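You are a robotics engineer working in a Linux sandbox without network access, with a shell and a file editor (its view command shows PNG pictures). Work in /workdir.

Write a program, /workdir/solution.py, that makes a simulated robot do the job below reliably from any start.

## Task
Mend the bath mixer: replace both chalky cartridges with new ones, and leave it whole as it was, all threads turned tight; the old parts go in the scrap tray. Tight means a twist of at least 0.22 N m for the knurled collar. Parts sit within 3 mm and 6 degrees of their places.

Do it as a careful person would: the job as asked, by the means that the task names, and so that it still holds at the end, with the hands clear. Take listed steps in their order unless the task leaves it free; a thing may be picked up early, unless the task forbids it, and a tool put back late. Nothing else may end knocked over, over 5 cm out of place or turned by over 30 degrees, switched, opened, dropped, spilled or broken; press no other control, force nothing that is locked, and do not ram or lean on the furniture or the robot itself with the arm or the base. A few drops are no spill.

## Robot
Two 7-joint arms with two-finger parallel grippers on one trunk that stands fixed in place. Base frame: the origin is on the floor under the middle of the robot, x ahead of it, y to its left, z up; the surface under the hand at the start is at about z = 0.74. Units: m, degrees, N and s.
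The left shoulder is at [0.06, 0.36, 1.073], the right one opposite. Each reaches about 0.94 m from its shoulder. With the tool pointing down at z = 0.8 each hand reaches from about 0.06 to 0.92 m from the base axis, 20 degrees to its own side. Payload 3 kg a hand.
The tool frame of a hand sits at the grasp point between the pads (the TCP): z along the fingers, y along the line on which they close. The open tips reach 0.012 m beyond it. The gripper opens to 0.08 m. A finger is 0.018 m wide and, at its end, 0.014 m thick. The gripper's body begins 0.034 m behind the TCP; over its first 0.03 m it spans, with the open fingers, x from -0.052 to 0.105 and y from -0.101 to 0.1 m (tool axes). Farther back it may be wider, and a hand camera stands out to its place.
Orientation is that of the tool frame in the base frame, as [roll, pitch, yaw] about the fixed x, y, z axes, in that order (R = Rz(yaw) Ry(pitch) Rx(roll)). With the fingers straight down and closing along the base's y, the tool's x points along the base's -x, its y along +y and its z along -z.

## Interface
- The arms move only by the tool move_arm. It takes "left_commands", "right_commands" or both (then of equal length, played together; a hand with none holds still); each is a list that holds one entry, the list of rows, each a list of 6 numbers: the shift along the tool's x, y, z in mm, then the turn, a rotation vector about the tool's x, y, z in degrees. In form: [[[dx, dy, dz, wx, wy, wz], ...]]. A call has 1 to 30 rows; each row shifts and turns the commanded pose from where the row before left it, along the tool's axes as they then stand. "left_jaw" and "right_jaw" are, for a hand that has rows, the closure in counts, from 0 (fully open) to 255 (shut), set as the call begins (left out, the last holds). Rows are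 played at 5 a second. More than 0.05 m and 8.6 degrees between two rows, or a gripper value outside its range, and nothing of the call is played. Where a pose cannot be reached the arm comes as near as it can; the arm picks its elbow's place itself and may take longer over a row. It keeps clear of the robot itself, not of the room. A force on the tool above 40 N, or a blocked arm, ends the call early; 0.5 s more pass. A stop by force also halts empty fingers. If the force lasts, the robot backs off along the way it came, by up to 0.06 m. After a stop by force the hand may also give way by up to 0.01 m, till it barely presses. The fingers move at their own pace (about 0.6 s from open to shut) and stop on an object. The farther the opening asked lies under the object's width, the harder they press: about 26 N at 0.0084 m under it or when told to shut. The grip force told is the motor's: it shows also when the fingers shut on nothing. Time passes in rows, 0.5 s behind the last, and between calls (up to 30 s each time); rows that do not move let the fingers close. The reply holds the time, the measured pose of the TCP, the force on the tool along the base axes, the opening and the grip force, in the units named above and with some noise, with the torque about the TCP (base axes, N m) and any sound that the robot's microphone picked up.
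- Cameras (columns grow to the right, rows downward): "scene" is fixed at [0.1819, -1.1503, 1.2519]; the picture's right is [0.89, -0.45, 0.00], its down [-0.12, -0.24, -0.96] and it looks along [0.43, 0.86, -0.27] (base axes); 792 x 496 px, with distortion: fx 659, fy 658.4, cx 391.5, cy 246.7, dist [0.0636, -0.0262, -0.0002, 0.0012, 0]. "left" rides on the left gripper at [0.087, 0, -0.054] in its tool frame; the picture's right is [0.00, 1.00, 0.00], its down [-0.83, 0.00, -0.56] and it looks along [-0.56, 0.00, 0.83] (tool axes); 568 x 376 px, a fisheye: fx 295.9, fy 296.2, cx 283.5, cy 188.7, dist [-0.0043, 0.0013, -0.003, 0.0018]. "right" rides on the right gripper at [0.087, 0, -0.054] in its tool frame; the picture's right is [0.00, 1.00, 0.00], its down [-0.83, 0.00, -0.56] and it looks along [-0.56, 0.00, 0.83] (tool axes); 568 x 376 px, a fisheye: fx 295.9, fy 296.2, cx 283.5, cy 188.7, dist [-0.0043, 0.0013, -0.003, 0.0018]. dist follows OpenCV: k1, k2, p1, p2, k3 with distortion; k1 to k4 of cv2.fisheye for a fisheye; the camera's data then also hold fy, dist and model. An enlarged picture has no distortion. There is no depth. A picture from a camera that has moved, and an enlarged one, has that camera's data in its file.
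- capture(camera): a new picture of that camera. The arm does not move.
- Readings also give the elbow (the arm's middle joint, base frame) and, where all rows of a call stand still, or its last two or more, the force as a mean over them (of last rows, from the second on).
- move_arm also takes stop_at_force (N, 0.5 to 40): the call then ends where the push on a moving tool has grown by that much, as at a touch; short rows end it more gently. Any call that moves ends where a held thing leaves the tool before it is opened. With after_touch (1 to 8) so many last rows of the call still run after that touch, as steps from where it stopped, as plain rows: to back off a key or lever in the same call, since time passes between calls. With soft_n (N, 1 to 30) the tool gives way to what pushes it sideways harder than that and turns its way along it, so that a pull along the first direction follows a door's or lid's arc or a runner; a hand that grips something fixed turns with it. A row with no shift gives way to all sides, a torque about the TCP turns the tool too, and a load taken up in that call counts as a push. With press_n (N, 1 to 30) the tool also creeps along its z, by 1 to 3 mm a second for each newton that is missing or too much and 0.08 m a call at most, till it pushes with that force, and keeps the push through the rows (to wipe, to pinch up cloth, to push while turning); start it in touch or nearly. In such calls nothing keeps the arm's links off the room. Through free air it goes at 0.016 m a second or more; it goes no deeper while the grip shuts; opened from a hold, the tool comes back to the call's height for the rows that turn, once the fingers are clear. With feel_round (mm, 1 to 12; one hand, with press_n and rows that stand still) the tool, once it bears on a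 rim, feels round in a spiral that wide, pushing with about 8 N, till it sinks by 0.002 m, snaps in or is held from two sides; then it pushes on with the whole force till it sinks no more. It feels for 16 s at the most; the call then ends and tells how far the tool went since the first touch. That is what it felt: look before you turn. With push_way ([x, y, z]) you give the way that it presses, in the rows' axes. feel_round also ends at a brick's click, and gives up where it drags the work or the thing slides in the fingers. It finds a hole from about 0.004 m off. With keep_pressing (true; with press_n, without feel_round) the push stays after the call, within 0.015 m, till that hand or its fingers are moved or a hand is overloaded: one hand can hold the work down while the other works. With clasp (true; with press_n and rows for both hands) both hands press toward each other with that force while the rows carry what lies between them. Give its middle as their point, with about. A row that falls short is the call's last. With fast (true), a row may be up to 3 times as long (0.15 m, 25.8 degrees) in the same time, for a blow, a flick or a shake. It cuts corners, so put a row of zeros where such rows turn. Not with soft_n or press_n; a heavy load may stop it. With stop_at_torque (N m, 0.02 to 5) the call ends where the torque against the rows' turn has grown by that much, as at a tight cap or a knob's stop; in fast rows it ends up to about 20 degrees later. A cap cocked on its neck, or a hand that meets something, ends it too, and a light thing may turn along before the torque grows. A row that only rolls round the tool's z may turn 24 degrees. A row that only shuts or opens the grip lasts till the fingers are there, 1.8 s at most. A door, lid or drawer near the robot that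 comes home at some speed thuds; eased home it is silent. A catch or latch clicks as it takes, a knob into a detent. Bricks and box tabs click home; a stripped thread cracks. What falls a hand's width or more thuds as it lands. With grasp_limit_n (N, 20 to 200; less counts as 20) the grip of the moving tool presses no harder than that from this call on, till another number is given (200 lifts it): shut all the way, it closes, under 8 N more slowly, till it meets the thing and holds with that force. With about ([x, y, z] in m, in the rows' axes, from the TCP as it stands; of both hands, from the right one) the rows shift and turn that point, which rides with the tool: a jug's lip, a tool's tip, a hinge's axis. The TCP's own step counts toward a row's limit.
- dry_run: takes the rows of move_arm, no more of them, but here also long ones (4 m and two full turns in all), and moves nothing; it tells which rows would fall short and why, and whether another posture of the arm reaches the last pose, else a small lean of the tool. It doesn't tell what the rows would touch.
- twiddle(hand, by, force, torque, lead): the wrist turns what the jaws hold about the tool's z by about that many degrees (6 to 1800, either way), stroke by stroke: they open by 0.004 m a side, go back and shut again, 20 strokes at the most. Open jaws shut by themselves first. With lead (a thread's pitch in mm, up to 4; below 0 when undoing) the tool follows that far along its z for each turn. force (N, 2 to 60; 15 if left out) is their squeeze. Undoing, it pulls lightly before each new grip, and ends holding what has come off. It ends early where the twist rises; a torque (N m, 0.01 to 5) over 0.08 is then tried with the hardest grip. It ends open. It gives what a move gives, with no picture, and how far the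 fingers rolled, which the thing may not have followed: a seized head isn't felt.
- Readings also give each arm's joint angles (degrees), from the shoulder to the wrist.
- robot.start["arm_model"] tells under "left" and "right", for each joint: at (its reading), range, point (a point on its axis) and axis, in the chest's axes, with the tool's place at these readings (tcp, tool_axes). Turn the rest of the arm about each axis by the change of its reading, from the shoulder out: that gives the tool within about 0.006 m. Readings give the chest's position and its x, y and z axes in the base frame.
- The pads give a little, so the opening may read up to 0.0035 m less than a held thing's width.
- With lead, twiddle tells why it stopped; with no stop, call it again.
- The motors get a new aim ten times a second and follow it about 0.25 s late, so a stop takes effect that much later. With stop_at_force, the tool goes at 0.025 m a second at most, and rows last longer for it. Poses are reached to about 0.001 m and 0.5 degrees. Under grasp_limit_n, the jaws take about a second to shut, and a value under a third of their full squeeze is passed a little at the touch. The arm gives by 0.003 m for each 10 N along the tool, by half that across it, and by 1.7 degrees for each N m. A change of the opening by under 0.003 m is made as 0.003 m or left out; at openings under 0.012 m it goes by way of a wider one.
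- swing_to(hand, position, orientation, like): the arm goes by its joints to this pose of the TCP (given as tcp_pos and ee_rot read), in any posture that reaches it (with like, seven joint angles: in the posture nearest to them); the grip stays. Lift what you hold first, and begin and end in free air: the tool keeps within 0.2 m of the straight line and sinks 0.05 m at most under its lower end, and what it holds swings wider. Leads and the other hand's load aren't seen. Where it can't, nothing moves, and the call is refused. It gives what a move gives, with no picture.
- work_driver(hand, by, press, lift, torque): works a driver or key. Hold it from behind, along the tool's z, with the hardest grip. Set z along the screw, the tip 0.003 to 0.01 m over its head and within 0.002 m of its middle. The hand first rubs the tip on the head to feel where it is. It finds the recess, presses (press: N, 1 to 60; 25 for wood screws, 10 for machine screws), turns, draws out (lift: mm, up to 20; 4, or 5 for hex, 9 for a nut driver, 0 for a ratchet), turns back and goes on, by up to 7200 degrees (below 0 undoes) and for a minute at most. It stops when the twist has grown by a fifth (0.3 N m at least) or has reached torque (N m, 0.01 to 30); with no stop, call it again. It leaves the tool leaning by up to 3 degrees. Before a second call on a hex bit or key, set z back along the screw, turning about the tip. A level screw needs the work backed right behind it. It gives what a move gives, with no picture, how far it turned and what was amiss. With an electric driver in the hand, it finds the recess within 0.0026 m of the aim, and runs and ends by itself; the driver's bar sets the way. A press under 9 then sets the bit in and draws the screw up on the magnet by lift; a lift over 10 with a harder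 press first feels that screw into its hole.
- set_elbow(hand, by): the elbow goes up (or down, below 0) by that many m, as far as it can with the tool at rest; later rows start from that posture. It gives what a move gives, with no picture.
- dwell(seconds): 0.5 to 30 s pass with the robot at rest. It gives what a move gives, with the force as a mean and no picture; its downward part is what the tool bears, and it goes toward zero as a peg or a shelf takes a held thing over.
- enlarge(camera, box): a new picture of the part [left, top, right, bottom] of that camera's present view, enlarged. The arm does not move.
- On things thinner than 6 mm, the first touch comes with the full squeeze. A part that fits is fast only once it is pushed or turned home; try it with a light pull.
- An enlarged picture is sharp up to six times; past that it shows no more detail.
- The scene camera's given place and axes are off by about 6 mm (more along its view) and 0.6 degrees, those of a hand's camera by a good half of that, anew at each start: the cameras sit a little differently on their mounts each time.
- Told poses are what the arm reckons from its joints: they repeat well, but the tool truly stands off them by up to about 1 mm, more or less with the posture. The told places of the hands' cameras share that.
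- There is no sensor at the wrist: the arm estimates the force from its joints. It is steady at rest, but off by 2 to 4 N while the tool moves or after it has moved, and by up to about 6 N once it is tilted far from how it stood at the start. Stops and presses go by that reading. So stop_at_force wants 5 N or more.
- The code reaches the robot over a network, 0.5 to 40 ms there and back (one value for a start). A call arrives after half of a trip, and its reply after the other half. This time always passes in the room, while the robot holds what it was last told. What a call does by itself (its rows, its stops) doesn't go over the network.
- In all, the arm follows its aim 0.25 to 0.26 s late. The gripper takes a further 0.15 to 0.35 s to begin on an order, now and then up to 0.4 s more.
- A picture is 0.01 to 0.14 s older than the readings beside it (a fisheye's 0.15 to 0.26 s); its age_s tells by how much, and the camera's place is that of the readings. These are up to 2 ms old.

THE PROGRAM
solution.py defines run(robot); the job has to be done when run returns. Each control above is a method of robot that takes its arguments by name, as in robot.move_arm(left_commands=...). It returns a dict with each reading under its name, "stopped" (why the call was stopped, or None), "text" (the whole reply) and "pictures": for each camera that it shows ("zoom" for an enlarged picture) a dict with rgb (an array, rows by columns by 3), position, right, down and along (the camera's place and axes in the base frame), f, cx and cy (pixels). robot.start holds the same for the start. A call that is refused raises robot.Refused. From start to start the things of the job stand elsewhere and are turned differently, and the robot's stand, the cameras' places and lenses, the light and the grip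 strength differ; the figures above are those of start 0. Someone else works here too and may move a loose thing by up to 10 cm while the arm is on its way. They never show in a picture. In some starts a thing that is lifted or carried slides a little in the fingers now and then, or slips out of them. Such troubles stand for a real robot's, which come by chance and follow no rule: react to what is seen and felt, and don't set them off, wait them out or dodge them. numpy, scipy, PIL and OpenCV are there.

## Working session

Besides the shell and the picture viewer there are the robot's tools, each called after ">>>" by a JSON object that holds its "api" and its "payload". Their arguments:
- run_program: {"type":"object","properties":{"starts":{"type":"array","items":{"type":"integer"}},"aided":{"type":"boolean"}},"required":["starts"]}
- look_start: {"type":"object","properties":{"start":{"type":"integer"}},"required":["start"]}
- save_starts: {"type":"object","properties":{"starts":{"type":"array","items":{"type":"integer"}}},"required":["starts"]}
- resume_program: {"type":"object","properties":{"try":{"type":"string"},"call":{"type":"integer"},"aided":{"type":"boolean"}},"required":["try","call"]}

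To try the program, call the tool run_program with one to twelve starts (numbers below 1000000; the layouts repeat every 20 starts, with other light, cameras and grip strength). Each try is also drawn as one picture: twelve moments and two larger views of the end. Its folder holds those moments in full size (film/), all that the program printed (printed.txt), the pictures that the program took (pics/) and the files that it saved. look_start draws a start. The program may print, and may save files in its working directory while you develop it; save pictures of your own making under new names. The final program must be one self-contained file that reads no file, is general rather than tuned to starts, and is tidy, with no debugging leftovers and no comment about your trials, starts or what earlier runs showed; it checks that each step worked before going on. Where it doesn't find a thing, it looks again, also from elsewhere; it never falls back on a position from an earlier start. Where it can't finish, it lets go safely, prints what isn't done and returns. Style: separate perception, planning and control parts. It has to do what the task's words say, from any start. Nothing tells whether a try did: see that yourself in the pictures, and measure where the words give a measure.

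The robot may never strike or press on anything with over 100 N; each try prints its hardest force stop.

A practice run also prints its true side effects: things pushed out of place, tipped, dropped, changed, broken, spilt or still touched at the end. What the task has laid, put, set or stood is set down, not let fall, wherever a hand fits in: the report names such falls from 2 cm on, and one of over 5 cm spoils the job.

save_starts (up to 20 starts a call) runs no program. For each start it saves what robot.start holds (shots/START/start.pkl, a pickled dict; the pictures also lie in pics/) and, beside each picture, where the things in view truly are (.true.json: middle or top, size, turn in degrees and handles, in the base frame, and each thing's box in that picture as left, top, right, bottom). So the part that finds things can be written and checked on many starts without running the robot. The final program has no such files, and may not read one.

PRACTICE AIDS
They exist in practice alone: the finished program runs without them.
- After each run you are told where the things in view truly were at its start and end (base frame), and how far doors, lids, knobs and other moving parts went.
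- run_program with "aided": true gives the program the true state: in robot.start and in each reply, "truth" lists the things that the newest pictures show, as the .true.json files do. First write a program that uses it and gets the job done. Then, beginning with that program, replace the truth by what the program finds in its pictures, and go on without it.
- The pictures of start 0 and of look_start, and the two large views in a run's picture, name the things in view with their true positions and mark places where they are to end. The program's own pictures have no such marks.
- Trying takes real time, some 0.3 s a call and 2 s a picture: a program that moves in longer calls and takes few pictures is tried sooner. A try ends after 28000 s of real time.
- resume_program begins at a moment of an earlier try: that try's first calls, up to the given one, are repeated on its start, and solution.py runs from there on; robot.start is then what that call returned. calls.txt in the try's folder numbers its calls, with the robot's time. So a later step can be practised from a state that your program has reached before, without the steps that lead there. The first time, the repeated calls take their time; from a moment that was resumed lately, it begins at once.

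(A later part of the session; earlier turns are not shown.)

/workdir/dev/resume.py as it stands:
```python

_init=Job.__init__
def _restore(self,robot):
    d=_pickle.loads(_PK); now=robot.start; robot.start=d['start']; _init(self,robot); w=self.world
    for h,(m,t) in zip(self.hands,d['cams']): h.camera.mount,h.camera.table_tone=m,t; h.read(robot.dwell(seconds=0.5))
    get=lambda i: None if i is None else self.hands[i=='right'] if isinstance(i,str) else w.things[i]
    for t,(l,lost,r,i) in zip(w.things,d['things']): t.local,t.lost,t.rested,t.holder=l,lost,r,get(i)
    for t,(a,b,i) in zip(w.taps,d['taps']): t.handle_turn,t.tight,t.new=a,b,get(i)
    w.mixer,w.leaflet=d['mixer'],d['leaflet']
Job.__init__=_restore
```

```bash
cd /workdir && cat src/50_control.py; cat dev/debug.py; cat exp/drops.py
```

```text
# ======================================================================================================
# Control: the hands
# ======================================================================================================

FULL_OPENING = 0.08
STILL = [0.0] * 6
GIVE = 0.15 * MM       # how far the arm bends for each N from the side


def rows_through(start, poses):
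    steps = [inverse(before) @ after for before, after in zip([start, *poses], poses)]
    return [[*map(float, step[:3, 3] / MM), *map(float, Rotation.from_matrix(step[:3, :3]).as_rotvec(degrees=True))]
            for step in steps]


class Hand:
    def __init__(self, robot, side):
        self.robot, self.side = robot, side
        self.read(robot.start)
        self.reach = Reach(robot.start, side)
        self.camera = Camera(robot, side, self.place)

    def read(self, reply):
        self.place = pose(reply[f"{self.side}_tcp_pos"], turn("xyz", reply[f"{self.side}_ee_rot"]))
        self.force = np.array(reply[f"{self.side}_ft_force"])
        self.torque = np.array(reply[f"{self.side}_wrist_torque"])
        self.width = reply[f"{self.side}_gripper_width"]
        self.roll = reply[f"{self.side}_joint angles"][6]
        return reply

    def play(self, rows, opening=None, **options):
        """Plays the rows; tells why they were stopped, if they were."""
        if opening is not None:
            options[f"{self.side}_jaw"] = int(np.clip(round(255 * (1 - opening / FULL_OPENING)), 0, 255))
        for first in range(0, len(rows), 30):
            reply = self.read(self.robot.move_arm(**{f"{self.side}_commands": [rows[first:first + 30]]}, **options))
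            if reply["stopped"]:
                return reply["stopped"]
        return None

    def way(self, poses, step, turn_step):
        return [tool for before, after in zip([self.place, *poses], poses)
                for tool in self.reach.way(before, after, step, turn_step)]

    def move(self, *poses, step=0.035, **options):
        return self.play(rows_through(self.place, self.way(poses, step, 8.4)) + [STILL], **options)

    def shift(self, offset, step, **options):
        return self.move(shifted(self.place, offset), step=step, **options)

    def can_follow(self, poses):
        rows = rows_through(self.place, self.way(poses, 0.4, 60))
        return "fall short" not in self.robot.dry_run(**{f"{self.side}_commands": [rows]})["text"]

    def set_jaws(self, opening):
        self.play([STILL] * 5, opening)

    def align(self, miss, tolerance=0.3 * MM):
        """Shifts the tool until the offset that `miss` gives is small."""
        for gain in (1.0, 0.7, 0.6, 0.5, 0.5):
            if np.linalg.norm(miss()) < tolerance:
                break
            self.shift(gain * miss(), 0.01)

    def press(self, force, depth, miss=lambda: np.zeros(3)):
        """Goes down step by step until the tool bears what `force` gives or has gone that deep.

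        The arm bends sideways under load, so each step also takes up the offset that `miss` gives.
        Tells how far the arm is bent at the end.
        """
        start, unloaded, sent = self.place[:3, 3], self.force, np.zeros(3)
        while -sent[2] < depth + 0.03:
            load = self.force - unloaded
            if load[2] > force() or start[2] - self.place[2, 3] > depth:
                break
            aside = load * [1, 1, 0]
            step = 0.7 * miss() + unit(aside) * max(0.0, np.linalg.norm(aside) - 3.5) * GIVE
            step[2] = -2 * MM if load[2] < 21 else -1.2 * MM
            if self.shift(step, 1.2 * MM):
                return np.zeros(3)
            sent += step
        return self.place[:3, 3] - start - sent

    def push(self, *how):
        """Presses, and lets off again."""
        self.shift(self.press(*how), 3 * MM)

    def touch_down(self, depth):
        """Goes down slowly until the tool meets something, and takes its weight off that."""
        if self.shift(-UP * depth, 1.8 * MM, stop_at_force=6):
            self.shift(UP * MM, MM)

    def feel_round(self):
        """Feels for the hole round the point on which the held part bears."""
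        self.play([STILL] * 5, press_n=8, feel_round=3, push_way=[*map(float, -self.place[2, :3])])

    def tug(self):
        """Pulls lightly at what the jaws hold; tells whether it came along, and lets off if not."""
        height, unloaded = self.place[2, 3], self.force[2]
        stopped = self.shift(UP * 6 * MM, 2 * MM)
        came = self.place[2, 3] > height + 4 * MM and self.force[2] > unloaded - 6
        if not came and not stopped:
            self.shift(UP * (self.place[2, 3] - height - 6 * MM), 2 * MM)
        return came

    def twiddle(self, **options):
        return self.read(self.robot.twiddle(hand=self.side, **options))

    def unwind(self):
        """Rolls the tool back if the wrist is near an end of its range."""
        roll = self.roll - self.reach.mid_roll
        if abs(roll) > 125:
            self.play([[0, 0, 0, 0, 0, float(-15 * np.sign(roll) * self.reach.roll_sense)]] * int(abs(roll) / 15 - 6) + [STILL])

    def wrench(self):
        """Turns what the jaws hold clockwise, as hard as their pads allow."""
        self.play([[0, 0, 0, 0, 0, 3.0]] * 5 + [STILL])


# ---------------- development add-on ----------------
import time as _time, os as _os, pickle as _pickle
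np.set_printoptions(precision=4, suppress=True, linewidth=170)
_T0=_time.time(); _state={'n':0,'t':0,'truth':[],'calls':0,'k':0}
_print=print
def _log(*a):
    with open('log.txt','a') as f: _print(f"[{_state['calls']} t{_state['t']:.0f}]",*a,file=f)
def print(*a):
    _log('PRINT',*a)
    if not a[0].startswith('Trying'): _print(a[0][:160])
class _Robot:
    def __init__(s,r): s._r=r; s.start=r.start; s.Refused=r.Refused
    def __getattr__(s,name):
        f=getattr(s._r,name)
        def call(**kw):
            rep=f(**kw); _state['calls']+=1; _state['t']=rep.get('t',_state['t'])
            if rep.get('truth'): _state['truth']=rep['truth']
            extra=[l.replace('the force on the tool changed by as much as was asked; the commanded pose now lies on the row\'s line, as far along as the tool got','force') for l in rep['text'].split('\n') if not l.startswith(("left_","right_","chest","t:","stops so far")) and "joints allow" not in l]
            if name in('move_arm','twiddle'):
                side=kw.get('hand') or ('left' if 'left_commands' in kw else 'right')
                opts={k:v for k,v in kw.items() if not k.endswith('commands') and k not in('push_way','hand')}
                if rep['stopped'] or extra or name=='twiddle' or set(opts)-{side+'_jaw'} or _VERBOSE:
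                    _log('  ',name,side,opts,'p',rep[side+'_tcp_pos'],rep[side+'_ee_rot'],'F',rep[side+'_ft_force'],'T',rep[side+'_wrist_torque'],'w',rep[side+'_gripper_width'],'g',rep[side+'_gripper_force'],'STOP' if rep['stopped'] else '',extra)
            if name=='dry_run' and 'short' in rep['text']: _log('   dry',rep['text'][:150])
            return rep
        return call
_VERBOSE=False
_fit=fit
def fit(view,solids,guesses,reach,doubt,blockers=(),pivot=None):
    t=_time.process_time(); s=_fit(view,solids,guesses,reach,doubt,blockers,pivot)
    import sys; who=sys._getframe(1); thing=who.f_locals.get('thing') or who.f_locals.get('part') or who.f_locals.get('tap')
    g=min(guesses,key=lambda g:np.abs(g-s.place).sum()); _state['k']+=1
    mid=s.place[:3,3] if thing is None else apply(s.place,UP*thing.kind.height/2)
    tr=[x for x in _state['truth'] if 'centre' in x and np.linalg.norm(np.array(x['centre'])-mid)<0.012] if thing is not None and thing.kind is not PILLARS else []
    err=min([(mid-np.array(x['centre']))*1000 for x in tr],key=np.linalg.norm).round(1) if tr else ''
    _log(f"  fit{_state['k']}",who.f_code.co_name,getattr(thing,'name',''),f"sup {s.support:.2f}",s.place[:3,3],f"tilt {angle_between(s.place[:3,2],UP):.1f} yaw {heading(s.place[:3,0]):.0f} moved",((s.place[:3,3]-g[:3,3])*1000).round(1),'err',err,f"{_time.process_time()-t:.1f}s")
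    im=view.rgb.copy(); o=Outline(view,Body(solids,s.place),blockers,spacing=5)
    for u in o.pixels: cv2.circle(im,(int(round(u[0]*16)),int(round(u[1]*16))),10,(0,255,0) if s.good else (255,0,0),-1,cv2.LINE_AA,4)
    cv2.putText(im,f"{_state['k']} {who.f_code.co_name} {getattr(thing,'name','')} {s.support:.2f}",(3,14),0,0.5,(255,0,255),1,cv2.LINE_AA)
    cv2.imwrite(f"fit{_state['k']:03d}.jpg",im[...,::-1],[cv2.IMWRITE_JPEG_QUALITY,85])
    return s
def _trace(cls,name,after=None):
    f=getattr(cls,name)
    def g(self,*a,**k):
        names=[getattr(x,'name',None) or getattr(x,'side',None) for x in a]
        _log(name,[n for n in names if n]); r=f(self,*a,**k)
        if after: after(self,a,r)
        return r
    setattr(cls,name,g)
def _yl(hand,tool):
    y,l=hand.reach.split(tool); return f"{hand.side} {tool[:3,3]} yaw {y:.0f} lean {np.linalg.norm(l):.0f}"
_trace(Job,'plan',lambda s,a,r:_log('   ->',_yl(r.hand,r.tool),r.grasp and r.grasp.height,round(r.opening,3),r.drag))
for _n in ('measure_tap','pick','stand','fit_on','tighten','release','find_again','inspect','regrip','hand_over','lay_down','drag'): _trace(Job,_n)
_trace(Sight,'take_stock',lambda s,a,r:_log('   lost',[t.name for t in s.world.things if t.lost],'strays',[b.place[:2,3] for b in s.world.strays],'leaflet',s.world.leaflet is not None))
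_trace(Camera,'calibrate',lambda s,a,r:_log('   mount',s.mount[:3,3]*1000,Rotation.from_matrix(s.mount[:3,:3]).as_rotvec(degrees=True),'tap',r,'res',[((apply(v.told@s.mount@inverse(v.place)@p,UP*0.09)-UP*0.09-r)*1000).round(1).tolist() for v,p in a[0]]))
def _save(job):
    w=job.world; idx=lambda t: None if t is None else t.side if isinstance(t,Hand) else w.things.index(t)
    d={'things':[(t.local,t.lost,t.rested,idx(t.holder)) for t in w.things],'taps':[(t.handle_turn,t.tight,idx(t.new)) for t in w.taps],
       'mixer':w.mixer,'leaflet':w.leaflet,'cams':[(h.camera.mount,h.camera.table_tone) for h in job.hands],
       'start':{k:({s:{a:(np.zeros((*b.shape[:2],0),np.uint8) if a=='rgb' else b) for a,b in p.items()} for s,p in v.items()} if k=='pictures' else v) for k,v in job.robot.start.items() if k!='truth'}}
    _pickle.dump(d,open(f"state{_state['calls']:04d}.pkl",'wb'))
def _saving(name):
    f=getattr(Job,name)
    def g(self,*a): _save(self); return f(self,*a)
    setattr(Job,name,g)
for _n in ('advance','find_again','tighten'): _saving(_n)
_run=run
def run(robot):
    _run(_Robot(robot)); _log('end cpu',_time.process_time(),'real',_time.time()-_T0,'rss',__import__('resource').getrusage(0).ru_maxrss/1024)

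# forced drops, to practise the recovery
_rng=np.random.default_rng(); _drop={'at':None,'p':0.45}
_close=Job.close_on
def _close_on(self,hold,part):
    _close(self,hold,part); _drop['job']=self
    _drop['at']=_rng.uniform(0.03,0.4) if _rng.random()<_drop['p']/(1+3*_drop.get(part,0)) else None
Job.close_on=_close_on
_play=Hand.play
def _p(self,rows,opening=None,**o):
    job=_drop.get('job')
    if job and _drop['at'] is not None and job.world.held_by(self) and opening is None and not o:
        d=np.cumsum([np.linalg.norm(r[:3])*MM for r in rows])
        if d[-1]>_drop['at'] and d[-1]>0.015:
            k=int(np.searchsorted(d,_drop['at'])); _drop['at']=None
            if k: _play(self,rows[:k])
            part=job.world.held_by(self)[0]; _log('DROP',part.name,part.place[:3,3]); _drop[part]=_drop.get(part,0)+1
            _play(self,rows[k:k+1],self.width+0.006); self.set_jaws(0.0)
            return 'dropped'
        _drop['at']=max(0,_drop['at']-d[-1])
    return _play(self,rows,opening,**o)
Hand.play=_p
def _tighten(self,tap): tap.tight=True
Job.tighten=_tighten
Tap.bears.__defaults__=(None,)
_bears=Tap.bears
Tap.bears=lambda s,part,highest=None: _bears(s,part,highest or (part.kind.rest+2*MM if part else None))
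```

```bash
cd /workdir && sed -n 1,290p src/60_job.py
```

```text
# ======================================================================================================
# The job
# ======================================================================================================

LOOK_HEIGHT = 0.06     # how far over its grasp the hand takes its last look at a part
LOOK_OPENING = 0.056   # jaws this wide are out of the camera's way
PITCH = 2.0            # of the collar's thread, in mm
TIGHT = 0.22           # N m
ATTEMPTS = 10          # at moving one part
ROUNDS = 3             # through the whole job

# The views that cover the table: the spot looked at, the tool's yaw and the camera's distances.
OVERVIEW = ([(spot, 0, [0.48]) for spot in ((0.74, 0.12), (0.74, -0.12), (0.8, 0.34), (0.8, -0.34))]
            + [(spot, 0, [0.42]) for spot in ((0.48, 0.2), (0.48, -0.2), (0.8, 0.1), (0.8, -0.1))]
            + [((0.8, 0.0), yaw, [0.42]) for yaw in (80, -80)])


class Job:
    def __init__(self, robot):
        self.robot, self.world = robot, World()
        self.sight, self.planner = Sight(self.world), Planner(self.world)
        self.hands = [Hand(robot, side) for side in ("left", "right")]

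    # ---- Getting about ----

    def nearest_hands(self, position):
        return sorted(self.hands, key=lambda hand: level_distance(hand.reach.shoulder, position))

    def retire(self, hand):
        """Takes the hand up and out of the other's way."""
        aside = tool_pose(hand.reach.shoulder * [1, 1.25, 1] + [0.38, 0, 0])
        if np.linalg.norm(hand.place[:3, 3] - aside[:3, 3]) > 0.02:
            hand.shift(UP * max(0.0, self.world.table + 0.26 - hand.place[2, 3]), 0.03)
            hand.unwind()
            hand.move(aside)

    def other(self, hand):
        return self.hands[hand is self.hands[0]]

    def make_room(self, hand):
        self.retire(self.other(hand))

    def travel(self, hand, target, opening=None):
        """Goes over the top of all that stands in between, and down to the target."""
        self.make_room(hand)
        if level_distance(hand.place[:3, 3], target[:3, 3]) > 3 * MM or angle_between(hand.place[:3, 0], target[:3, 0]) > 3:
            *detours, straight = self.planner.routes(hand, target)
            route = next((way for way in detours if hand.can_follow(way[::len(way) // 8 + 1])), straight)
            if route[0][2, 3] > hand.place[2, 3] + 2 * MM:
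                self.go(hand, route[0], step=0.02)
            self.go(hand, *route[1:], step=0.03, opening=opening)
        self.go(hand, target, step=0.015, opening=opening)

    def go(self, hand, *poses, **options):
        stopped = hand.move(*poses, **options)
        self.feel_for_part(hand)
        if stopped or np.linalg.norm((hand.place - poses[-1])[:3, 3]) > 0.01:
            raise Trouble(f"the {hand.side} hand {'met something' if stopped else 'fell short'}")

    def feel_for_part(self, hand):
        for part in self.world.held_by(hand):
            if hand.width < 4 * MM:
                self.world.lose(part)
                raise Trouble(f"the {part.name} slipped out")

    def confirm_grip(self, hand, part, tap=None):
        self.feel_for_part(hand)
        if not self.sight.check_grip(hand, part, tap):
            raise Trouble(f"the {part.name} does not show in the fingers")

    # ---- Finding things ----

    def look_at(self, spot, yaw, distances):
        """Takes stock with a camera aimed at that spot of the table, if a hand can get there."""
        leans = (20, 0, -15) if distances[0] < 0.45 else (0, -15)
        for distance, hand, lean in itertools.product(distances, self.nearest_hands(spot), leans):
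            tool = self.planner.lookout(hand, spot, yaw, lean, distance)
            if tool is not None and self.can_follow(hand, [tool]):
                self.travel(hand, tool, None if self.world.held_by(hand) else FULL_OPENING)
                return self.sight.take_stock(hand)

    def tap_views(self, tap):
        """Takes the tap's own hand to one pose after another from which it sees the tap."""
        hand = self.nearest_hands(tap.middle)[0]
        roomy = np.sign(hand.reach.easy_yaw)
        for yaw, lean, distance in ((0, -15, 0.15), (-55, 0, 0.075), (0, 0, 0.075), (70, 0, 0.075), (140, 0, 0.075),
                                    (140, 25, 0.09), (70, -20, 0.09)):
            tool = tool_pose(apply(tap.place, UP * HANDLES.seat), yaw * roomy, lean)
            tool = backed(tool, distance)
            if self.planner.is_free(hand, tool) and self.can_follow(hand, [tool]):
                self.travel(hand, tool, FULL_OPENING)
                yield hand

    def can_follow(self, hand, poses):
        self.make_room(hand)
        return hand.can_follow(poses)

    def seek(self, things, near=None):
        """Looks round a point, if one is given, and then all over the table, and closer at what seems likely."""
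        views, followed = [(near, yaw, [0.34]) for yaw in (0, 70, -70) if near is not None] + list(OVERVIEW), []
        while missing := [thing for thing in things if thing.lost]:
            if not views:
                raise Trouble(f"the {missing[0].name} is nowhere to be seen")
            self.look_at(*views.pop(0))
            for spot in (self.sight.hunches[thing] for thing in missing if thing in self.sight.hunches):
                if all(level_distance(spot, other) > 0.02 for other in followed):
                    followed.append(spot)
                    views[:0] = [(spot, yaw, [0.19, 0.25]) for yaw in (0, 80, -80)]

    def find_again(self, part):
        """Looks for a lost part: on the tap near which it was last, if so, and then on the table."""
        for tap in self.world.taps:
            if level_distance(part.middle, tap.middle) < 0.05:
                for hand in itertools.islice(self.tap_views(tap), 1, 3):
                    if self.sight.check_on_tap(hand, part, tap):
                        return
        self.seek([part], part.middle)

    def measure_tap(self, tap):
        """Looks at the whole tap from several sides, which also tells how the hand's camera is mounted."""
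        sightings = []
        for hand in self.tap_views(tap):
            view = hand.camera.close(hand.place, Body(self.world.stack(tap), tap.place).skin(), 5 * MM)
            sighting = self.sight.fit_tap(hand, view, tap, reach=(10, 10, 8))
            if sighting.good:
                sightings.append((view, sighting.place))
                tap.note(pose(hand.camera.calibrate(sightings, self.world.table), tap.place[:3, :3]))
            if len(sightings) > 2 and self.sight.check_on_tap(hand, tap.handle, tap):
                tap.handle_turn = heading(tap.handle.local[:3, 0])
        if len(sightings) < 3:
            raise Trouble(f"the {tap.name} does not show well")

    # ---- Taking ----

    def free_spots(self, part, hands, upright):
        """A goal on the open table in front of the robot, from which all these hands can take the part."""
        near = np.mean([hand.reach.shoulder for hand in hands], axis=0) * [0, 0.6, 0] + [0.48, 0, 0]
        return self.planner.on_table(part, near, hands, upright)

    def stages(self, part, hand, goal):
        """Where the hand may take the part, by preference.

        That is to its goal; upright to the table, where the hand nearest to the goal can take it afresh;
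        or to the other hand, which can turn it over.
        """
        last = self.nearest_hands(goal.places[0][:3, 3])[0]
        return goal, self.free_spots(part, [hand, last], upright=True), self.other(hand)

    def leads_on(self, hold, part, stage):
        """Whether the hand can take the part with that hold, and get it to that stage."""
        hand, take, grip = hold.hand, hold.tool, inverse(hold.tool) @ part.place
        width = hold.grasp.width if hold.grasp else hold.opening
        if stage in self.hands:
            puts = (tool for tool, _ in self.planner.meetings(hand, part, grip, width, stage))
        else:
            puts = (place @ inverse(grip) for place in self.planner.puts(hand, part, grip, width, stage))
        return any(self.can_follow(hand, [lifted(take, 0.15), take, lifted(take, 0.1), lifted(put, 0.06), put])
                   for put in itertools.islice(puts, 2))

    def plan(self, part, goal):
        """The hold that gets the part to the best stage; failing that, any that gets it out into the open."""
        hands = self.nearest_hands(part.middle)
        holds = [list(itertools.islice(self.planner.holds(hand, part), 16)) for hand in hands]
        for stages in zip(*(self.stages(part, hand, goal) for hand in hands)):
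            for stage, own in zip(stages, holds):
                for hold in own:
                    if self.leads_on(hold, part, stage):
                        return hold
        for hand in hands:
            stage = self.free_spots(part, [hand], upright=False)
            for hold in itertools.islice(self.planner.grabs(hand, part), 16):
                if self.leads_on(hold, part, stage):
                    return hold
        for hand in hands:
            for hold in itertools.islice(self.planner.drags(hand, part), 16):
                if self.can_follow(hand, [lifted(hold.tool, 0.15), hold.tool, shifted(hold.tool, hold.drag)]):
                    return hold
        self.world.lose(part)
        raise Trouble(f"no hand finds a way to move the {part.name}")

    def approach(self, hold, part):
        """Brings the open hand over the part and looks whether all is as it was thought to be."""
        hand, before, world, planner = hold.hand, part.place, self.world, self.planner
        if part.holder not in world.taps:
            self.travel(hand, lifted(hold.tool, max(LOOK_HEIGHT, world.table + 0.21 - hold.tool[2, 3])), FULL_OPENING)
            self.sight.take_stock(hand)
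            if part.lost or level_distance(part.place[:3, 3], before[:3, 3]) > 0.01:
                raise Trouble(f"the {part.name} has moved")
            for other in world.loose():
                if other is not part and not other.lost and other.body.distance(part.middle) < 0.06:
                    self.sight.check(hand, other)
        opening = max(hold.opening, LOOK_OPENING)
        rise = planner.relief(planner.with_tap(part, part.holder)).rise(planner.hull(hand, hold.tool, opening), 2)
        self.travel(hand, lifted(hold.tool, max(LOOK_HEIGHT, rise)), opening)
        if not self.sight.check(hand, part):
            world.lose(part)
            raise Trouble(f"the {part.name} has gone")
        hold.tool = planner.follow(hold.tool, part, before)
        if planner.is_blocked(hold, part):
            raise Trouble(f"something is in the way of the {part.name}")
        self.go(hand, lifted(hold.tool, hand.place[2, 3] - hold.tool[2, 3]), opening=hold.opening)

    def close_on(self, hold, part):
        hand = hold.hand
        self.go(hand, hold.tool, step=0.005, stop_at_force=9)
        hand.align(lambda: hold.tool[:3, 3] - hand.place[:3, 3], 0.7 * MM)
        hand.set_jaws(0.0)
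        if hand.width < 4 * MM or hold.grasp and not -4 < (hand.width - hold.grasp.width) / MM < (10 if part.lying else 3):
            hand.set_jaws(hold.opening)
            raise Trouble(f"the fingers missed the {part.name}")

    def pick(self, hold, part):
        """Takes the part off the table or off its tap."""
        hand, tap = hold.hand, part.holder
        self.planner.failed.append(hold.tool)
        self.approach(hold, part)
        self.close_on(hold, part)
        self.planner.failed.clear()
        if tap in self.world.taps:
            if part.kind is COLLARS and hold.grasp and part.local[2, 3] < COLLARS.rest + 3 * MM:
                self.unscrew(hand, tap)
            part.note(part.place, hand)
            self.draw_off(hand, part, tap)
            hand.unwind()
        else:
            part.note(part.place, hand)
            self.go(hand, lifted(hand.place, 0.02), step=0.005)

    def drag(self, hold, part):
        """Presses a fingertip on the part and draws it along; where it ends is still to be seen."""
        hand = hold.hand
        self.planner.failed.append(hold.tool)
        self.approach(hold, part)
        self.go(hand, lifted(hold.tool, 5 * MM), step=0.005, stop_at_force=9)
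        hand.press(lambda: 4.5, 9 * MM)
        hand.shift(hold.drag, 4 * MM)
        hand.shift(UP * LOOK_HEIGHT, 0.012)
        part.note(shifted(part.place, hold.drag))
        self.world.lose(part)

    def draw_off(self, hand, part, tap):
        """Pulls the held part up till it is clear of the tap; lets go if it sticks."""
        if hand.shift(UP * (self.world.top(tap) + 0.012 - part.place[2, 3]), 0.005):
            self.feel_for_part(hand)
            hand.set_jaws(part.kind.grasps[0].width + SPARE_OPENING)
            self.world.lose(part)
            raise Trouble(f"the {part.name} did not come along")

    def unscrew(self, hand, tap):
        """Undoes the collar, and ends holding it."""
        collar, grasp = tap.collar, COLLARS.grasps[0]
        tap.tight = False
        for _ in range(10):
            if "come off" in hand.twiddle(by=-360, force=40, lead=-PITCH, torque=1.5)["text"]:
                collar.note(lifted(tap.place, hand.place[2, 3] - grasp.height - grasp.beyond - tap.place[2, 3]), tap)
                return
            self.regrip(hand, tap)
            start = hand.place[2, 3]
            if collar.local[2, 3] > COLLARS.rest - 0.7 * MM and hand.tug():
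                collar.note(lifted(collar.place, hand.place[2, 3] - start), tap)
                return
        hand.set_jaws(grasp.width + SPARE_OPENING)
        raise Trouble(f"the {collar.name} does not come off")

    def regrip(self, hand, tap):
        """Looks how high the collar has come, and shuts the open fingers on it there."""
        grasp = COLLARS.grasps[0]
        hand.set_jaws(grasp.width + SPARE_OPENING)
        hand.unwind()
        self.sight.check_on_tap(hand, tap.collar, tap)
        hand.align(lambda: apply(tap.collar.place, UP * (grasp.height + grasp.beyond)) - hand.place[:3, 3], 0.5 * MM)
        hand.set_jaws(0.0)

    # ---- Setting down ----

    def put(self, hand, part, goal):
        """Sets the part that the hand holds down at the goal; tells whether the hand found a way to."""
        for place in itertools.islice(self.planner.puts(hand, part, part.local, hand.width, goal), 6):
            tool = place @ inverse(part.local)
            if self.can_follow(hand, [lifted(hand.place, 0.03), lifted(tool, 0.06), tool]):
                if goal.holder in self.world.taps:
                    self.fit_on(hand, part, place, goal.holder)
                else:
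                    self.survey_spot(hand, part, place, goal.holder)
                    self.stand(hand, part, place, goal.holder)
                return True
        return False
```

```bash
cd /workdir && sed -n 290,540p src/60_job.py
```

```text
    def hand_over(self, giver, part, taker):
        """Lets the other hand take the part by its top; tells whether the two found a way to."""
        grip = part.local
        meetings = itertools.islice(self.planner.meetings(giver, part, grip, giver.width, taker), 12)
        tool, hold = next(((tool, hold) for tool, hold in meetings
                           if self.can_follow(giver, [lifted(giver.place, 0.06), tool, backed(tool, 0.1)])
                           and taker.can_follow([backed(hold.tool, 0.12), hold.tool])), (None, None))
        if hold is None:
            return False
        self.travel(giver, tool)
        self.confirm_grip(giver, part)
        if angle_between(grip[:3, 2], part.local[:3, 2]) > 4 or np.linalg.norm((grip - part.local)[:3, 3]) > 3 * MM:
            raise Trouble(f"the {part.name} has slid in the fingers")
        point = UP * hold.grasp.height
        hold.tool = shifted(hold.tool, apply(part.place, point) - apply(tool @ grip, point))
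        try:
            self.go(taker, lifted(backed(hold.tool, 0.12), 0.05), backed(hold.tool, 0.12), opening=hold.opening)
            self.go(taker, backed(hold.tool, 0.05), step=0.015)
            self.close_on(hold, part)
            giver.set_jaws(giver.width + SPARE_OPENING)
            part.note(part.place, taker)
        finally:
            empty = self.other(part.holder)
            empty.move(backed(empty.place, 0.1), step=0.012)
        return True

    def survey_spot(self, hand, part, place, tray):
        """Carries the part over its spot, and looks whether that is still free, and still in the tray."""
        tool = place @ inverse(part.local)
        self.travel(hand, lifted(tool, CARRY_HEIGHT))
        self.confirm_grip(hand, part)
        self.sight.take_stock(hand)
        if tray is not None and not tray.lost and not self.sight.check(hand, tray):
            self.world.lose(tray)
        crowding = self.planner.crowding(hand, tool, hand.width + SPARE_OPENING, self.planner.relief())
        if crowding == np.inf or not self.planner.has_room(part, place, tray):
            raise Trouble(f"the spot for the {part.name} is no longer fit")

    def carry(self, hand, part, place):
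        """Moves the held part, by a short straight way, to that pose."""
        self.go(hand, place @ inverse(part.local), step=0.01)

    def stand(self, hand, part, place, tray):
        """Sets the part down on the table or in the tray."""
        for _ in range(3):
            self.carry(hand, part, lifted(place, 4 * MM))
            hand.push(lambda: 3.5, 10 * MM)
            self.confirm_grip(hand, part)
            offset = (part.place - place)[:3, 3]
            if angle_between(part.place[:3, 2], place[:3, 2]) < 5 and abs(offset[2]) < 3 * MM:
                return self.release(hand, part, shifted(place, offset * [1, 1, 0]), tray)
            self.go(hand, lifted(hand.place, 0.015), step=0.005)
        raise Trouble(f"the {part.name} does not come to stand")

    def lay_down(self, hand, part):
        """Sets the part down by feel on the open table, if possible the way up that it was taken."""
        goal = self.free_spots(part, [hand], upright=False)
        places = itertools.islice(self.planner.puts(hand, part, part.local, hand.width, goal), 8)
        tool = next((tool for tool in (place @ inverse(part.local) for place in places)
                     if self.can_follow(hand, [lifted(hand.place, 0.03), lifted(tool, 0.06), tool])),
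                    tool_pose(goal.places[0][:3, 3] + UP * 0.02))
        self.travel(hand, lifted(tool, 0.04))
        hand.touch_down(0.05)
        self.release(hand, part, part.place, None)

    def fit_on(self, hand, part, place, tap):
        """Slides the part onto its tap and pushes it down."""
        kind, seated, top = part.kind, inverse(tap.place) @ place, self.world.top(tap) - tap.place[2, 3]

        def at(height):
            return lifted(tap.place @ seated, height - kind.rest)

        def height():
            return part.place[2, 3] - tap.place[2, 3]

        def miss():
            return (tap.place[:3, 3] - part.place[:3, 3]) * [1, 1, 0]

        def force():
            return kind.push if height() < kind.entry - 4 * MM else min(kind.push, 15)

        self.travel(hand, at(top + 0.015) @ inverse(part.local))
        for attempt in range(3):
            self.confirm_grip(hand, part, tap)
            self.carry(hand, part, at(top + 0.006))
            if top > kind.entry:
                self.carry(hand, part, at(kind.entry + 0.006))
            self.confirm_grip(hand, part, tap)
            if part.tilt > 1:
                self.carry(hand, part, at(kind.entry + 0.006))
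            hand.align(miss, 0.4 * MM)
            hand.push(force, height() - kind.rest + 5 * MM, miss)
            if attempt and height() > kind.entry - 4 * MM:
                hand.feel_round()
                hand.push(force, height() - kind.rest + 5 * MM, miss)
            self.feel_for_part(hand)
            if height() < kind.rest + 3 * MM:
                return self.release(hand, part, at(kind.rest), tap)
            self.draw_off(hand, part, tap)
        raise Trouble(f"the {part.name} does not go onto the {tap.name}")

    def release(self, hand, part, place, holder):
        """Lets go of the part at that pose, draws back, and looks whether it stays there."""
        hand.set_jaws(hand.width + SPARE_OPENING)
        part.note(place, holder)
        self.go(hand, lifted(hand.place, 0.03), step=0.01)
        self.go(hand, lifted(hand.place, LOOK_HEIGHT - 0.03), opening=max(hand.width, LOOK_OPENING))
        if not self.sight.check(hand, part):
            self.world.lose(part)
            raise Trouble(f"the {part.name} is not where it was put")

    def advance(self, part, goal):
        """Takes the part, unless a hand has it, and gets it as far toward the goal as that hand can."""
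        square = True
        if part.holder not in self.hands:
            hold = self.plan(part, goal)
            if hold.drag is not None:
                return self.drag(hold, part)
            self.pick(hold, part)
            square = hold.grasp is not None
        hand = part.holder
        self.feel_for_part(hand)
        stages = self.stages(part, hand, goal) if square and self.sight.check_grip(hand, part) else ()
        if not any((self.hand_over if stage in self.hands else self.put)(hand, part, stage) for stage in stages):
            self.lay_down(hand, part)

    def bring(self, part, find_goal, arrived):
        """Moves the part to the goal that find_goal gives, starting afresh where something goes wrong."""
        for _ in range(ATTEMPTS):
            if part.lost:
                self.find_again(part)
            if arrived():
                return
            self.seek([self.world.tray], self.world.tray.middle)
            try:
                self.advance(part, find_goal())
            except Trouble as trouble:
                print(f"Trying again, as {trouble}.")
        if part.lost or not arrived():
            raise Trouble(f"the {part.name} did not get to its place")

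    # ---- The steps ----

    def park(self, part, tap):
        hand = self.nearest_hands(tap.middle)[0]
        near = tap.middle + [-0.2, 0.08 * np.sign(hand.reach.shoulder[1]), 0]
        self.bring(part, lambda: self.planner.on_table(part, near, [hand]), lambda: part.holder is None)

    def scrap(self, part):
        self.bring(part, lambda: self.planner.in_tray(part), lambda: part.holder is self.world.tray)

    def mount(self, part, tap):
        self.bring(part, lambda: self.planner.on_tap(part, tap), lambda: tap.bears(part, part.kind.rest + 2 * MM))

    def tighten(self, tap):
        """Screws the collar down until it bears a good deal more than the twist that is asked for, and stays put."""
        hand, collar = self.nearest_hands(tap.middle)[0], tap.collar
        hold = next(self.planner.holds(hand, collar), None)
        if hold is None:
            raise Trouble(f"the {hand.side} hand has no room at the {collar.name}")
        self.approach(hold, collar)
        self.close_on(hold, collar)
        wrenched = False
        for _ in range(10):
            reply = hand.twiddle(by=360, force=30, lead=PITCH, torque=1.4 * TIGHT)
            resists = "rose" in reply["text"]
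            tap.tight = resists and wrenched and abs(reply["fingers rolled"]) < 15
            if tap.tight:
                break
            self.regrip(hand, tap)
            wrenched = resists and tap.bears(collar)
            if wrenched:
                hand.wrench()
        self.release(hand, collar, collar.place, tap)
        if not tap.tight:
            raise Trouble(f"the {collar.name} does not get tight")

    def survey(self):
        """Finds the mixer, the new cartridges and the tray, and measures the taps."""
        world = self.world
        self.seek([*world.taps, *world.spares, world.tray])
        for tap in world.taps:
            self.measure_tap(tap)
        hot, cold = (tap.place[:3, 3] for tap in world.taps)
        world.mixer = pose([*(hot + cold)[:2] / 2, world.table], turn("z", heading(hot - cold) - 90))
        for tap, spare in zip(world.taps, sorted(world.spares, key=lambda spare: -spare.middle[1])):
            tap.new = spare

    def mend(self):
        """Does, in their order, those steps that are still to do."""
        taps = self.world.taps
        for tap in taps[::-1]:
            if tap.handle.holder is tap and not tap.tight:
                self.park(tap.handle, tap)
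        for tap in taps:
            if tap.collar.holder is tap and not tap.bears(tap.new):
                self.park(tap.collar, tap)
        for tap in taps[::-1]:
            self.scrap(tap.old)
        for tap in sorted(taps, key=lambda tap: -tap.new.middle[0]):
            self.mount(tap.new, tap)
        for tap in taps[::-1]:
            self.mount(tap.collar, tap)
            if not tap.tight:
                self.tighten(tap)
        for tap in taps:
            self.mount(tap.handle, tap)

    def inspect(self):
        """Looks once more at the taps and into the tray."""
        world = self.world
        for tap in world.taps[::-1]:
            unseen = [part for part in (tap.handle, tap.collar) if part.holder is tap]
            for hand in itertools.islice(self.tap_views(tap), 3):
                unseen = [part for part in unseen if not self.sight.check_on_tap(hand, part, tap)]
                if not unseen:
                    break
            for part in unseen:
                world.lose(part)
        self.look_at(world.tray.middle, 0, [0.34])

    def let_go(self, hand):
        """Sets down what the hand holds, and takes the hand away."""
        for part in self.world.held_by(hand):
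            with contextlib.suppress(Trouble, self.robot.Refused):
                self.lay_down(hand, part)
        for part in self.world.held_by(hand):
            hand.touch_down(hand.place[2, 3] - self.world.table)
            hand.set_jaws(FULL_OPENING)
            self.world.lose(part)
        self.retire(hand)


def run(robot):
    job = Job(robot)
    for _ in range(ROUNDS):
        try:
            if any(tap.new is None for tap in job.world.taps):
                job.survey()
            job.mend()
            job.inspect()
        except (Trouble, robot.Refused) as trouble:
            print(f"Taking stock, as {trouble}.")
        if not any(job.world.faults()):
            break
    for hand in job.hands:
        job.let_go(hand)
    print("\n".join(job.world.faults()) or "The mixer is mended.")
```

```bash
cd /workdir && cat dev/log.sh dev/mkresume.sh; grep -n "PRINT\|DROP" runs/026_start14/log.txt | cut -c1-150 | head -50
```

```text
#!/bin/bash
# usage: log.sh run from to
cut -c1-${4:-250} /workdir/runs/$1/log.txt | grep -v "fit_tap\|calibrate\|  mount\|   dry\|take_stock" | awk -v a=${2:-0} -v b=${3:-99999} '{n=substr($1,2)+0; if(n>=a&&n<=b) print}'
#!/bin/bash
# usage: mkresume.sh RUN CALL [extra.py]
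cd /workdir
python3 -c "print('\\n_PK='+repr(open('runs/$1/state%04d.pkl'%$2,'rb').read()))" > tmp/pk.py
cat src/*.py dev/debug.py tmp/pk.py dev/resume.py $3 > solution.py
python3 -c "import runpy;runpy.run_path('solution.py')" && echo ok
80:[91 t132] DROP cold handle [0.47   0.1102 0.7781]
81:[93 t135] PRINT Trying again, as the cold handle slipped out.
156:[223 t600] DROP cold collar [0.6396 0.0504 0.8772]
158:[225 t603] PRINT Trying again, as the cold collar slipped out.
173:[244 t636] DROP old cold cartridge [0.682  0.046  0.8381]
174:[246 t640] PRINT Trying again, as the old cold cartridge slipped out.
248:[361 t874] PRINT Trying again, as the old cold cartridge does not come to stand.
266:[405 t933] DROP old hot cartridge [ 0.5993 -0.0351  0.7825]
267:[407 t936] PRINT Trying again, as the old hot cartridge slipped out.
290:[463 t1006] PRINT Trying again, as the old hot cartridge does not come to stand.
300:[500 t1043] PRINT Trying again, as the old hot cartridge does not come to stand.
310:[535 t1078] PRINT Trying again, as the old hot cartridge does not come to stand.
320:[571 t1113] PRINT Trying again, as the old hot cartridge does not come to stand.
330:[606 t1148] PRINT Trying again, as the old hot cartridge does not come to stand.
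340:[643 t1185] PRINT Trying again, as the old hot cartridge does not come to stand.
350:[678 t1220] PRINT Trying again, as the old hot cartridge does not come to stand.
360:[714 t1256] PRINT Trying again, as the old hot cartridge does not come to stand.
370:[747 t1289] PRINT Trying again, as the old hot cartridge does not come to stand.
371:[747 t1289] PRINT Taking stock, as the old hot cartridge did not get to its place.
381:[784 t1326] PRINT Trying again, as the old hot cartridge does not come to stand.
391:[820 t1362] PRINT Trying again, as the old hot cartridge does not come to stand.
401:[855 t1398] PRINT Trying again, as the old hot cartridge does not come to stand.
411:[890 t1433] PRINT Trying again, as the old hot cartridge does not come to stand.
421:[925 t1468] PRINT Trying again, as the old hot cartridge does not come to stand.
431:[961 t1505] PRINT Trying again, as the old hot cartridge does not come to stand.
441:[999 t1543] PRINT Trying again, as the old hot cartridge does not come to stand.
451:[1036 t1581] PRINT Trying again, as the old hot cartridge does not come to stand.
461:[1070 t1614] PRINT Trying again, as the old hot cartridge does not come to stand.
471:[1106 t1650] PRINT Trying again, as the old hot cartridge does not come to stand.
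472:[1106 t1650] PRINT Taking stock, as the old hot cartridge did not get to its place.
482:[1144 t1689] PRINT Trying again, as the old hot cartridge does not come to stand.
492:[1180 t1725] PRINT Trying again, as the old hot cartridge does not come to stand.
502:[1215 t1760] PRINT Trying again, as the old hot cartridge does not come to stand.
512:[1249 t1794] PRINT Trying again, as the old hot cartridge does not come to stand.
522:[1286 t1831] PRINT Trying again, as the old hot cartridge does not come to stand.
532:[1321 t1866] PRINT Trying again, as the old hot cartridge does not come to stand.
542:[1356 t1901] PRINT Trying again, as the old hot cartridge does not come to stand.
552:[1393 t1938] PRINT Trying again, as the old hot cartridge does not come to stand.
562:[1429 t1974] PRINT Trying again, as the old hot cartridge does not come to stand.
572:[1466 t2012] PRINT Trying again, as the old hot cartridge does not come to stand.
573:[1466 t2012] PRINT Taking stock, as the old hot cartridge did not get to its place.
578:[1478 t2034] PRINT The old hot cartridge is not in the scrap tray.
```

```bash
cd /workdir && grep -n "PRINT\|DROP" runs/026_start18/log.txt | cut -c1-150 | head -70; ls runs/026_start18 | grep -v "^fit" | head -80 | tr '\n' ' '
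```

```text
121:[174 t364] DROP hot collar [0.6198 0.1042 0.8225]
122:[176 t367] PRINT Trying again, as the hot collar slipped out.
151:[225 t544] DROP cold collar [ 0.5384 -0.2011  0.7809]
152:[227 t547] PRINT Trying again, as the cold collar slipped out.
264:[480 t903] PRINT Trying again, as the hot collar slipped out.
283:[498 t928] PRINT Trying again, as no hand finds a way to move the hot collar.
302:[512 t989] PRINT Trying again, as no hand finds a way to move the hot collar.
324:[529 t1053] PRINT Trying again, as the hot collar has gone.
357:[597 t1188] DROP hot handle [0.6441 0.0585 0.8783]
359:[599 t1191] PRINT Trying again, as the hot handle slipped out.
422:[676 t1369] PRINT Trying again, as the fingers missed the hot handle.
430:[687 t1391] PRINT Trying again, as the fingers missed the hot handle.
497:[842 t1622] DROP cold handle [ 0.6053 -0.1332  0.8113]
498:[844 t1625] PRINT Trying again, as the cold handle slipped out.
518:[859 t1675] PRINT Trying again, as the right hand met something.
525:[864 t1681] PRINT Trying again, as the cold collar has gone.
545:[883 t1708] PRINT Trying again, as no hand finds a way to move the cold collar.
556:[891 t1739] PRINT Trying again, as no hand finds a way to move the cold collar.
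594:[927 t1855] PRINT Trying again, as no hand finds a way to move the cold collar.
618:[946 t1940] PRINT Trying again, as no hand finds a way to move the cold collar.
639:[966 t1998] PRINT Trying again, as the cold collar has gone.
677:[989 t2086] PRINT Trying again, as the cold collar has moved.
695:[1001 t2148] PRINT Trying again, as the cold collar has moved.
702:[1010 t2202] PRINT Trying again, as the cold collar has gone.
703:[1010 t2202] PRINT Taking stock, as the cold collar did not get to its place.
728:[1025 t2248] PRINT Trying again, as no hand finds a way to move the cold collar.
738:[1039 t2306] PRINT Trying again, as the left hand met something.
745:[1046 t2316] PRINT Trying again, as the left hand met something.
752:[1053 t2328] PRINT Trying again, as the left hand met something.
759:[1060 t2340] PRINT Trying again, as the left hand met something.
766:[1067 t2353] PRINT Trying again, as the left hand met something.
773:[1074 t2367] PRINT Trying again, as the left hand met something.
780:[1081 t2381] PRINT Trying again, as the left hand met something.
787:[1088 t2396] PRINT Trying again, as the left hand met something.
794:[1096 t2412] PRINT Trying again, as the left hand met something.
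795:[1096 t2412] PRINT Taking stock, as the cold collar did not get to its place.
796:[1099 t2419] PRINT The cold tap has no collar in its place.
calls.txt film film.png log.txt pics printed.txt solution.py state0079.pkl state0102.pkl state0133.pkl state0176.pkl state0185.pkl state0227.pkl state0234.pkl state0260.pkl state0288.pkl state0317.pkl state0369.pkl state0424.pkl state0462.pkl state0480.pkl state0498.pkl state0512.pkl state0521.pkl state0529.pkl state0537.pkl state0581.pkl state0599.pkl state0665.pkl state0676.pkl state0687.pkl state0716.pkl state0764.pkl state0829.pkl state0844.pkl state0853.pkl state0859.pkl state0864.pkl state0883.pkl state0891.pkl state0927.pkl state0946.pkl state0958.pkl state0966.pkl state0980.pkl state0989.pkl state1001.pkl state1010.pkl state1025.pkl state1033.pkl state1039.pkl state1046.pkl state1053.pkl state1060.pkl state1067.pkl state1074.pkl state1081.pkl state1088.pkl 
```

```bash
cd /workdir && dev/log.sh 026_start14 407 500 260
```

```text
[407 t936] PRINT Trying again, as the old hot cartridge slipped out.
[407 t936] find_again ['old hot cartridge']
[414 t949]   fit143 recognise scrap tray sup 0.71 [ 0.6261 -0.1698  0.736 ] tilt 0.6 yaw 62 moved [ 5.4 -0.2 -4. ] err [ 1.2  1.1 -3.5] 1.0s
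[415 t949]   fit144 recognise old hot cartridge sup 0.69 [ 0.5927 -0.0526  0.7366] tilt 0.4 yaw 0 moved [ 1.5  0.6 -3.4] err [ 1.7  0.6 -3.4] 0.7s
[415 t949]    lost [] strays [] leaflet True
[415 t949] plan ['old hot cartridge']
[416 t949]    -> right [ 0.5927 -0.0526  0.7825] yaw 60 lean 0 0.0425 0.042 None
[416 t949] pick ['old hot cartridge']
[419 t955]    lost [] strays [array([ 0.8884, -0.0344])] leaflet True
[420 t955]   fit145 check scrap tray sup 0.75 [ 0.6234 -0.168   0.738 ] tilt 0.7 yaw 62 moved [-2.7  1.8 -2. ] err [-1.5  2.9 -1.5] 0.4s
[422 t958]   fit146 check old hot cartridge sup 0.72 [ 0.5917 -0.0496  0.7364] tilt 0.4 yaw 0 moved [-1.   3.  -3.6] err [ 0.5  3.3 -3.6] 0.6s
[424 t964]    move_arm right {'stop_at_force': 9} p [0.5915, -0.0499, 0.7821] [-180.0, -0.1, -119.8] F [1.2, -1.6, -1.4] T [0.14, 0.14, 0.13] w 0.042 g 0.1  []
[427 t967]   fit147 check_grip old hot cartridge sup 0.69 [ 0.5908 -0.048   0.7554] tilt 1.5 yaw -0 moved [-0.6  1.2 -4.4] err [ 0.1  4.5 -4.6] 0.6s
[432 t973]   fit148 check_grip old hot cartridge sup 0.66 [ 0.6356 -0.2015  0.7815] tilt 0.7 yaw -90 moved [ 0.6  1.6 -0.5] err [ 4.5 -0.9 -4.5] 0.6s
[433 t973]    lost [] strays [array([ 0.8498, -0.0483])] leaflet True
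[434 t973]   fit149 check scrap tray sup 0.50 [ 0.6286 -0.1762  0.7397] tilt 0.4 yaw 62 moved [ 5.3 -8.2 -0.3] err [ 3.5 -5.2  0.2] 0.4s
[434 t973] stand ['right', 'old hot cartridge', 'scrap tray']
[443 t984]   fit150 check_grip old hot cartridge sup 0.67 [ 0.6371 -0.2016  0.7396] tilt 0.2 yaw -90 moved [0.9 1.6 0.1] err [ 5.  -0.7 -4.4] 0.6s
[452 t993]   fit151 check_grip old hot cartridge sup 0.68 [ 0.637  -0.2016  0.7396] tilt 0.2 yaw -89 moved [1.  1.7 0. ] err [ 5.  -0.7 -4.4] 0.5s
[462 t1004]   fit152 check_grip old hot cartridge sup 0.67 [ 0.6363 -0.2019  0.7394] tilt 0.2 yaw -89 moved [ 1.2  1.6 -0.2] err [ 5.3 -0.8 -4.6] 0.6s
[463 t1006] PRINT Trying again, as the old hot cartridge does not come to stand.
[464 t1006]   fit153 check_grip old hot cartridge sup 0.68 [ 0.6361 -0.2019  0.7541] tilt 0.2 yaw -89 moved [0.8 1.9 0.1] err [ 5.2 -0.9 -4.9] 0.6s
[469 t1010]   fit154 check_grip old hot cartridge sup 0.67 [ 0.6386 -0.2084  0.7823] tilt 0.3 yaw -90 moved [1.1 1.7 0.2] err [ 4.6 -0.6 -4.7] 0.6s
[470 t1010]    lost [] strays [array([ 0.8519, -0.049 ])] leaflet True
[471 t1010]   fit155 check scrap tray sup 0.64 [ 0.6288 -0.1761  0.7397] tilt 0.4 yaw 62 moved [ 0.2  0.1 -0.3] err [ 3.9 -5.2  0.2] 0.4s
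[471 t1010] stand ['right', 'old hot cartridge', 'scrap tray']
[480 t1020]   fit156 check_grip old hot cartridge sup 0.68 [ 0.6385 -0.2093  0.7395] tilt 0.2 yaw -90 moved [ 0.9  1.5 -0.3] err [ 4.6 -1.2 -4.5] 0.5s
[490 t1031]   fit157 check_grip old hot cartridge sup 0.68 [ 0.6396 -0.2083  0.7396] tilt 0.2 yaw -89 moved [1.2 1.8 0.3] err [ 4.7 -0.2 -4.4] 0.6s
[499 t1040]   fit158 check_grip old hot cartridge sup 0.68 [ 0.638  -0.2084  0.7402] tilt 0.1 yaw -90 moved [ 0.8  1.7 -0.1] err [ 5.  -1.4 -4.8] 0.6s
[500 t1043] PRINT Trying again, as the old hot cartridge does not come to stand.
```

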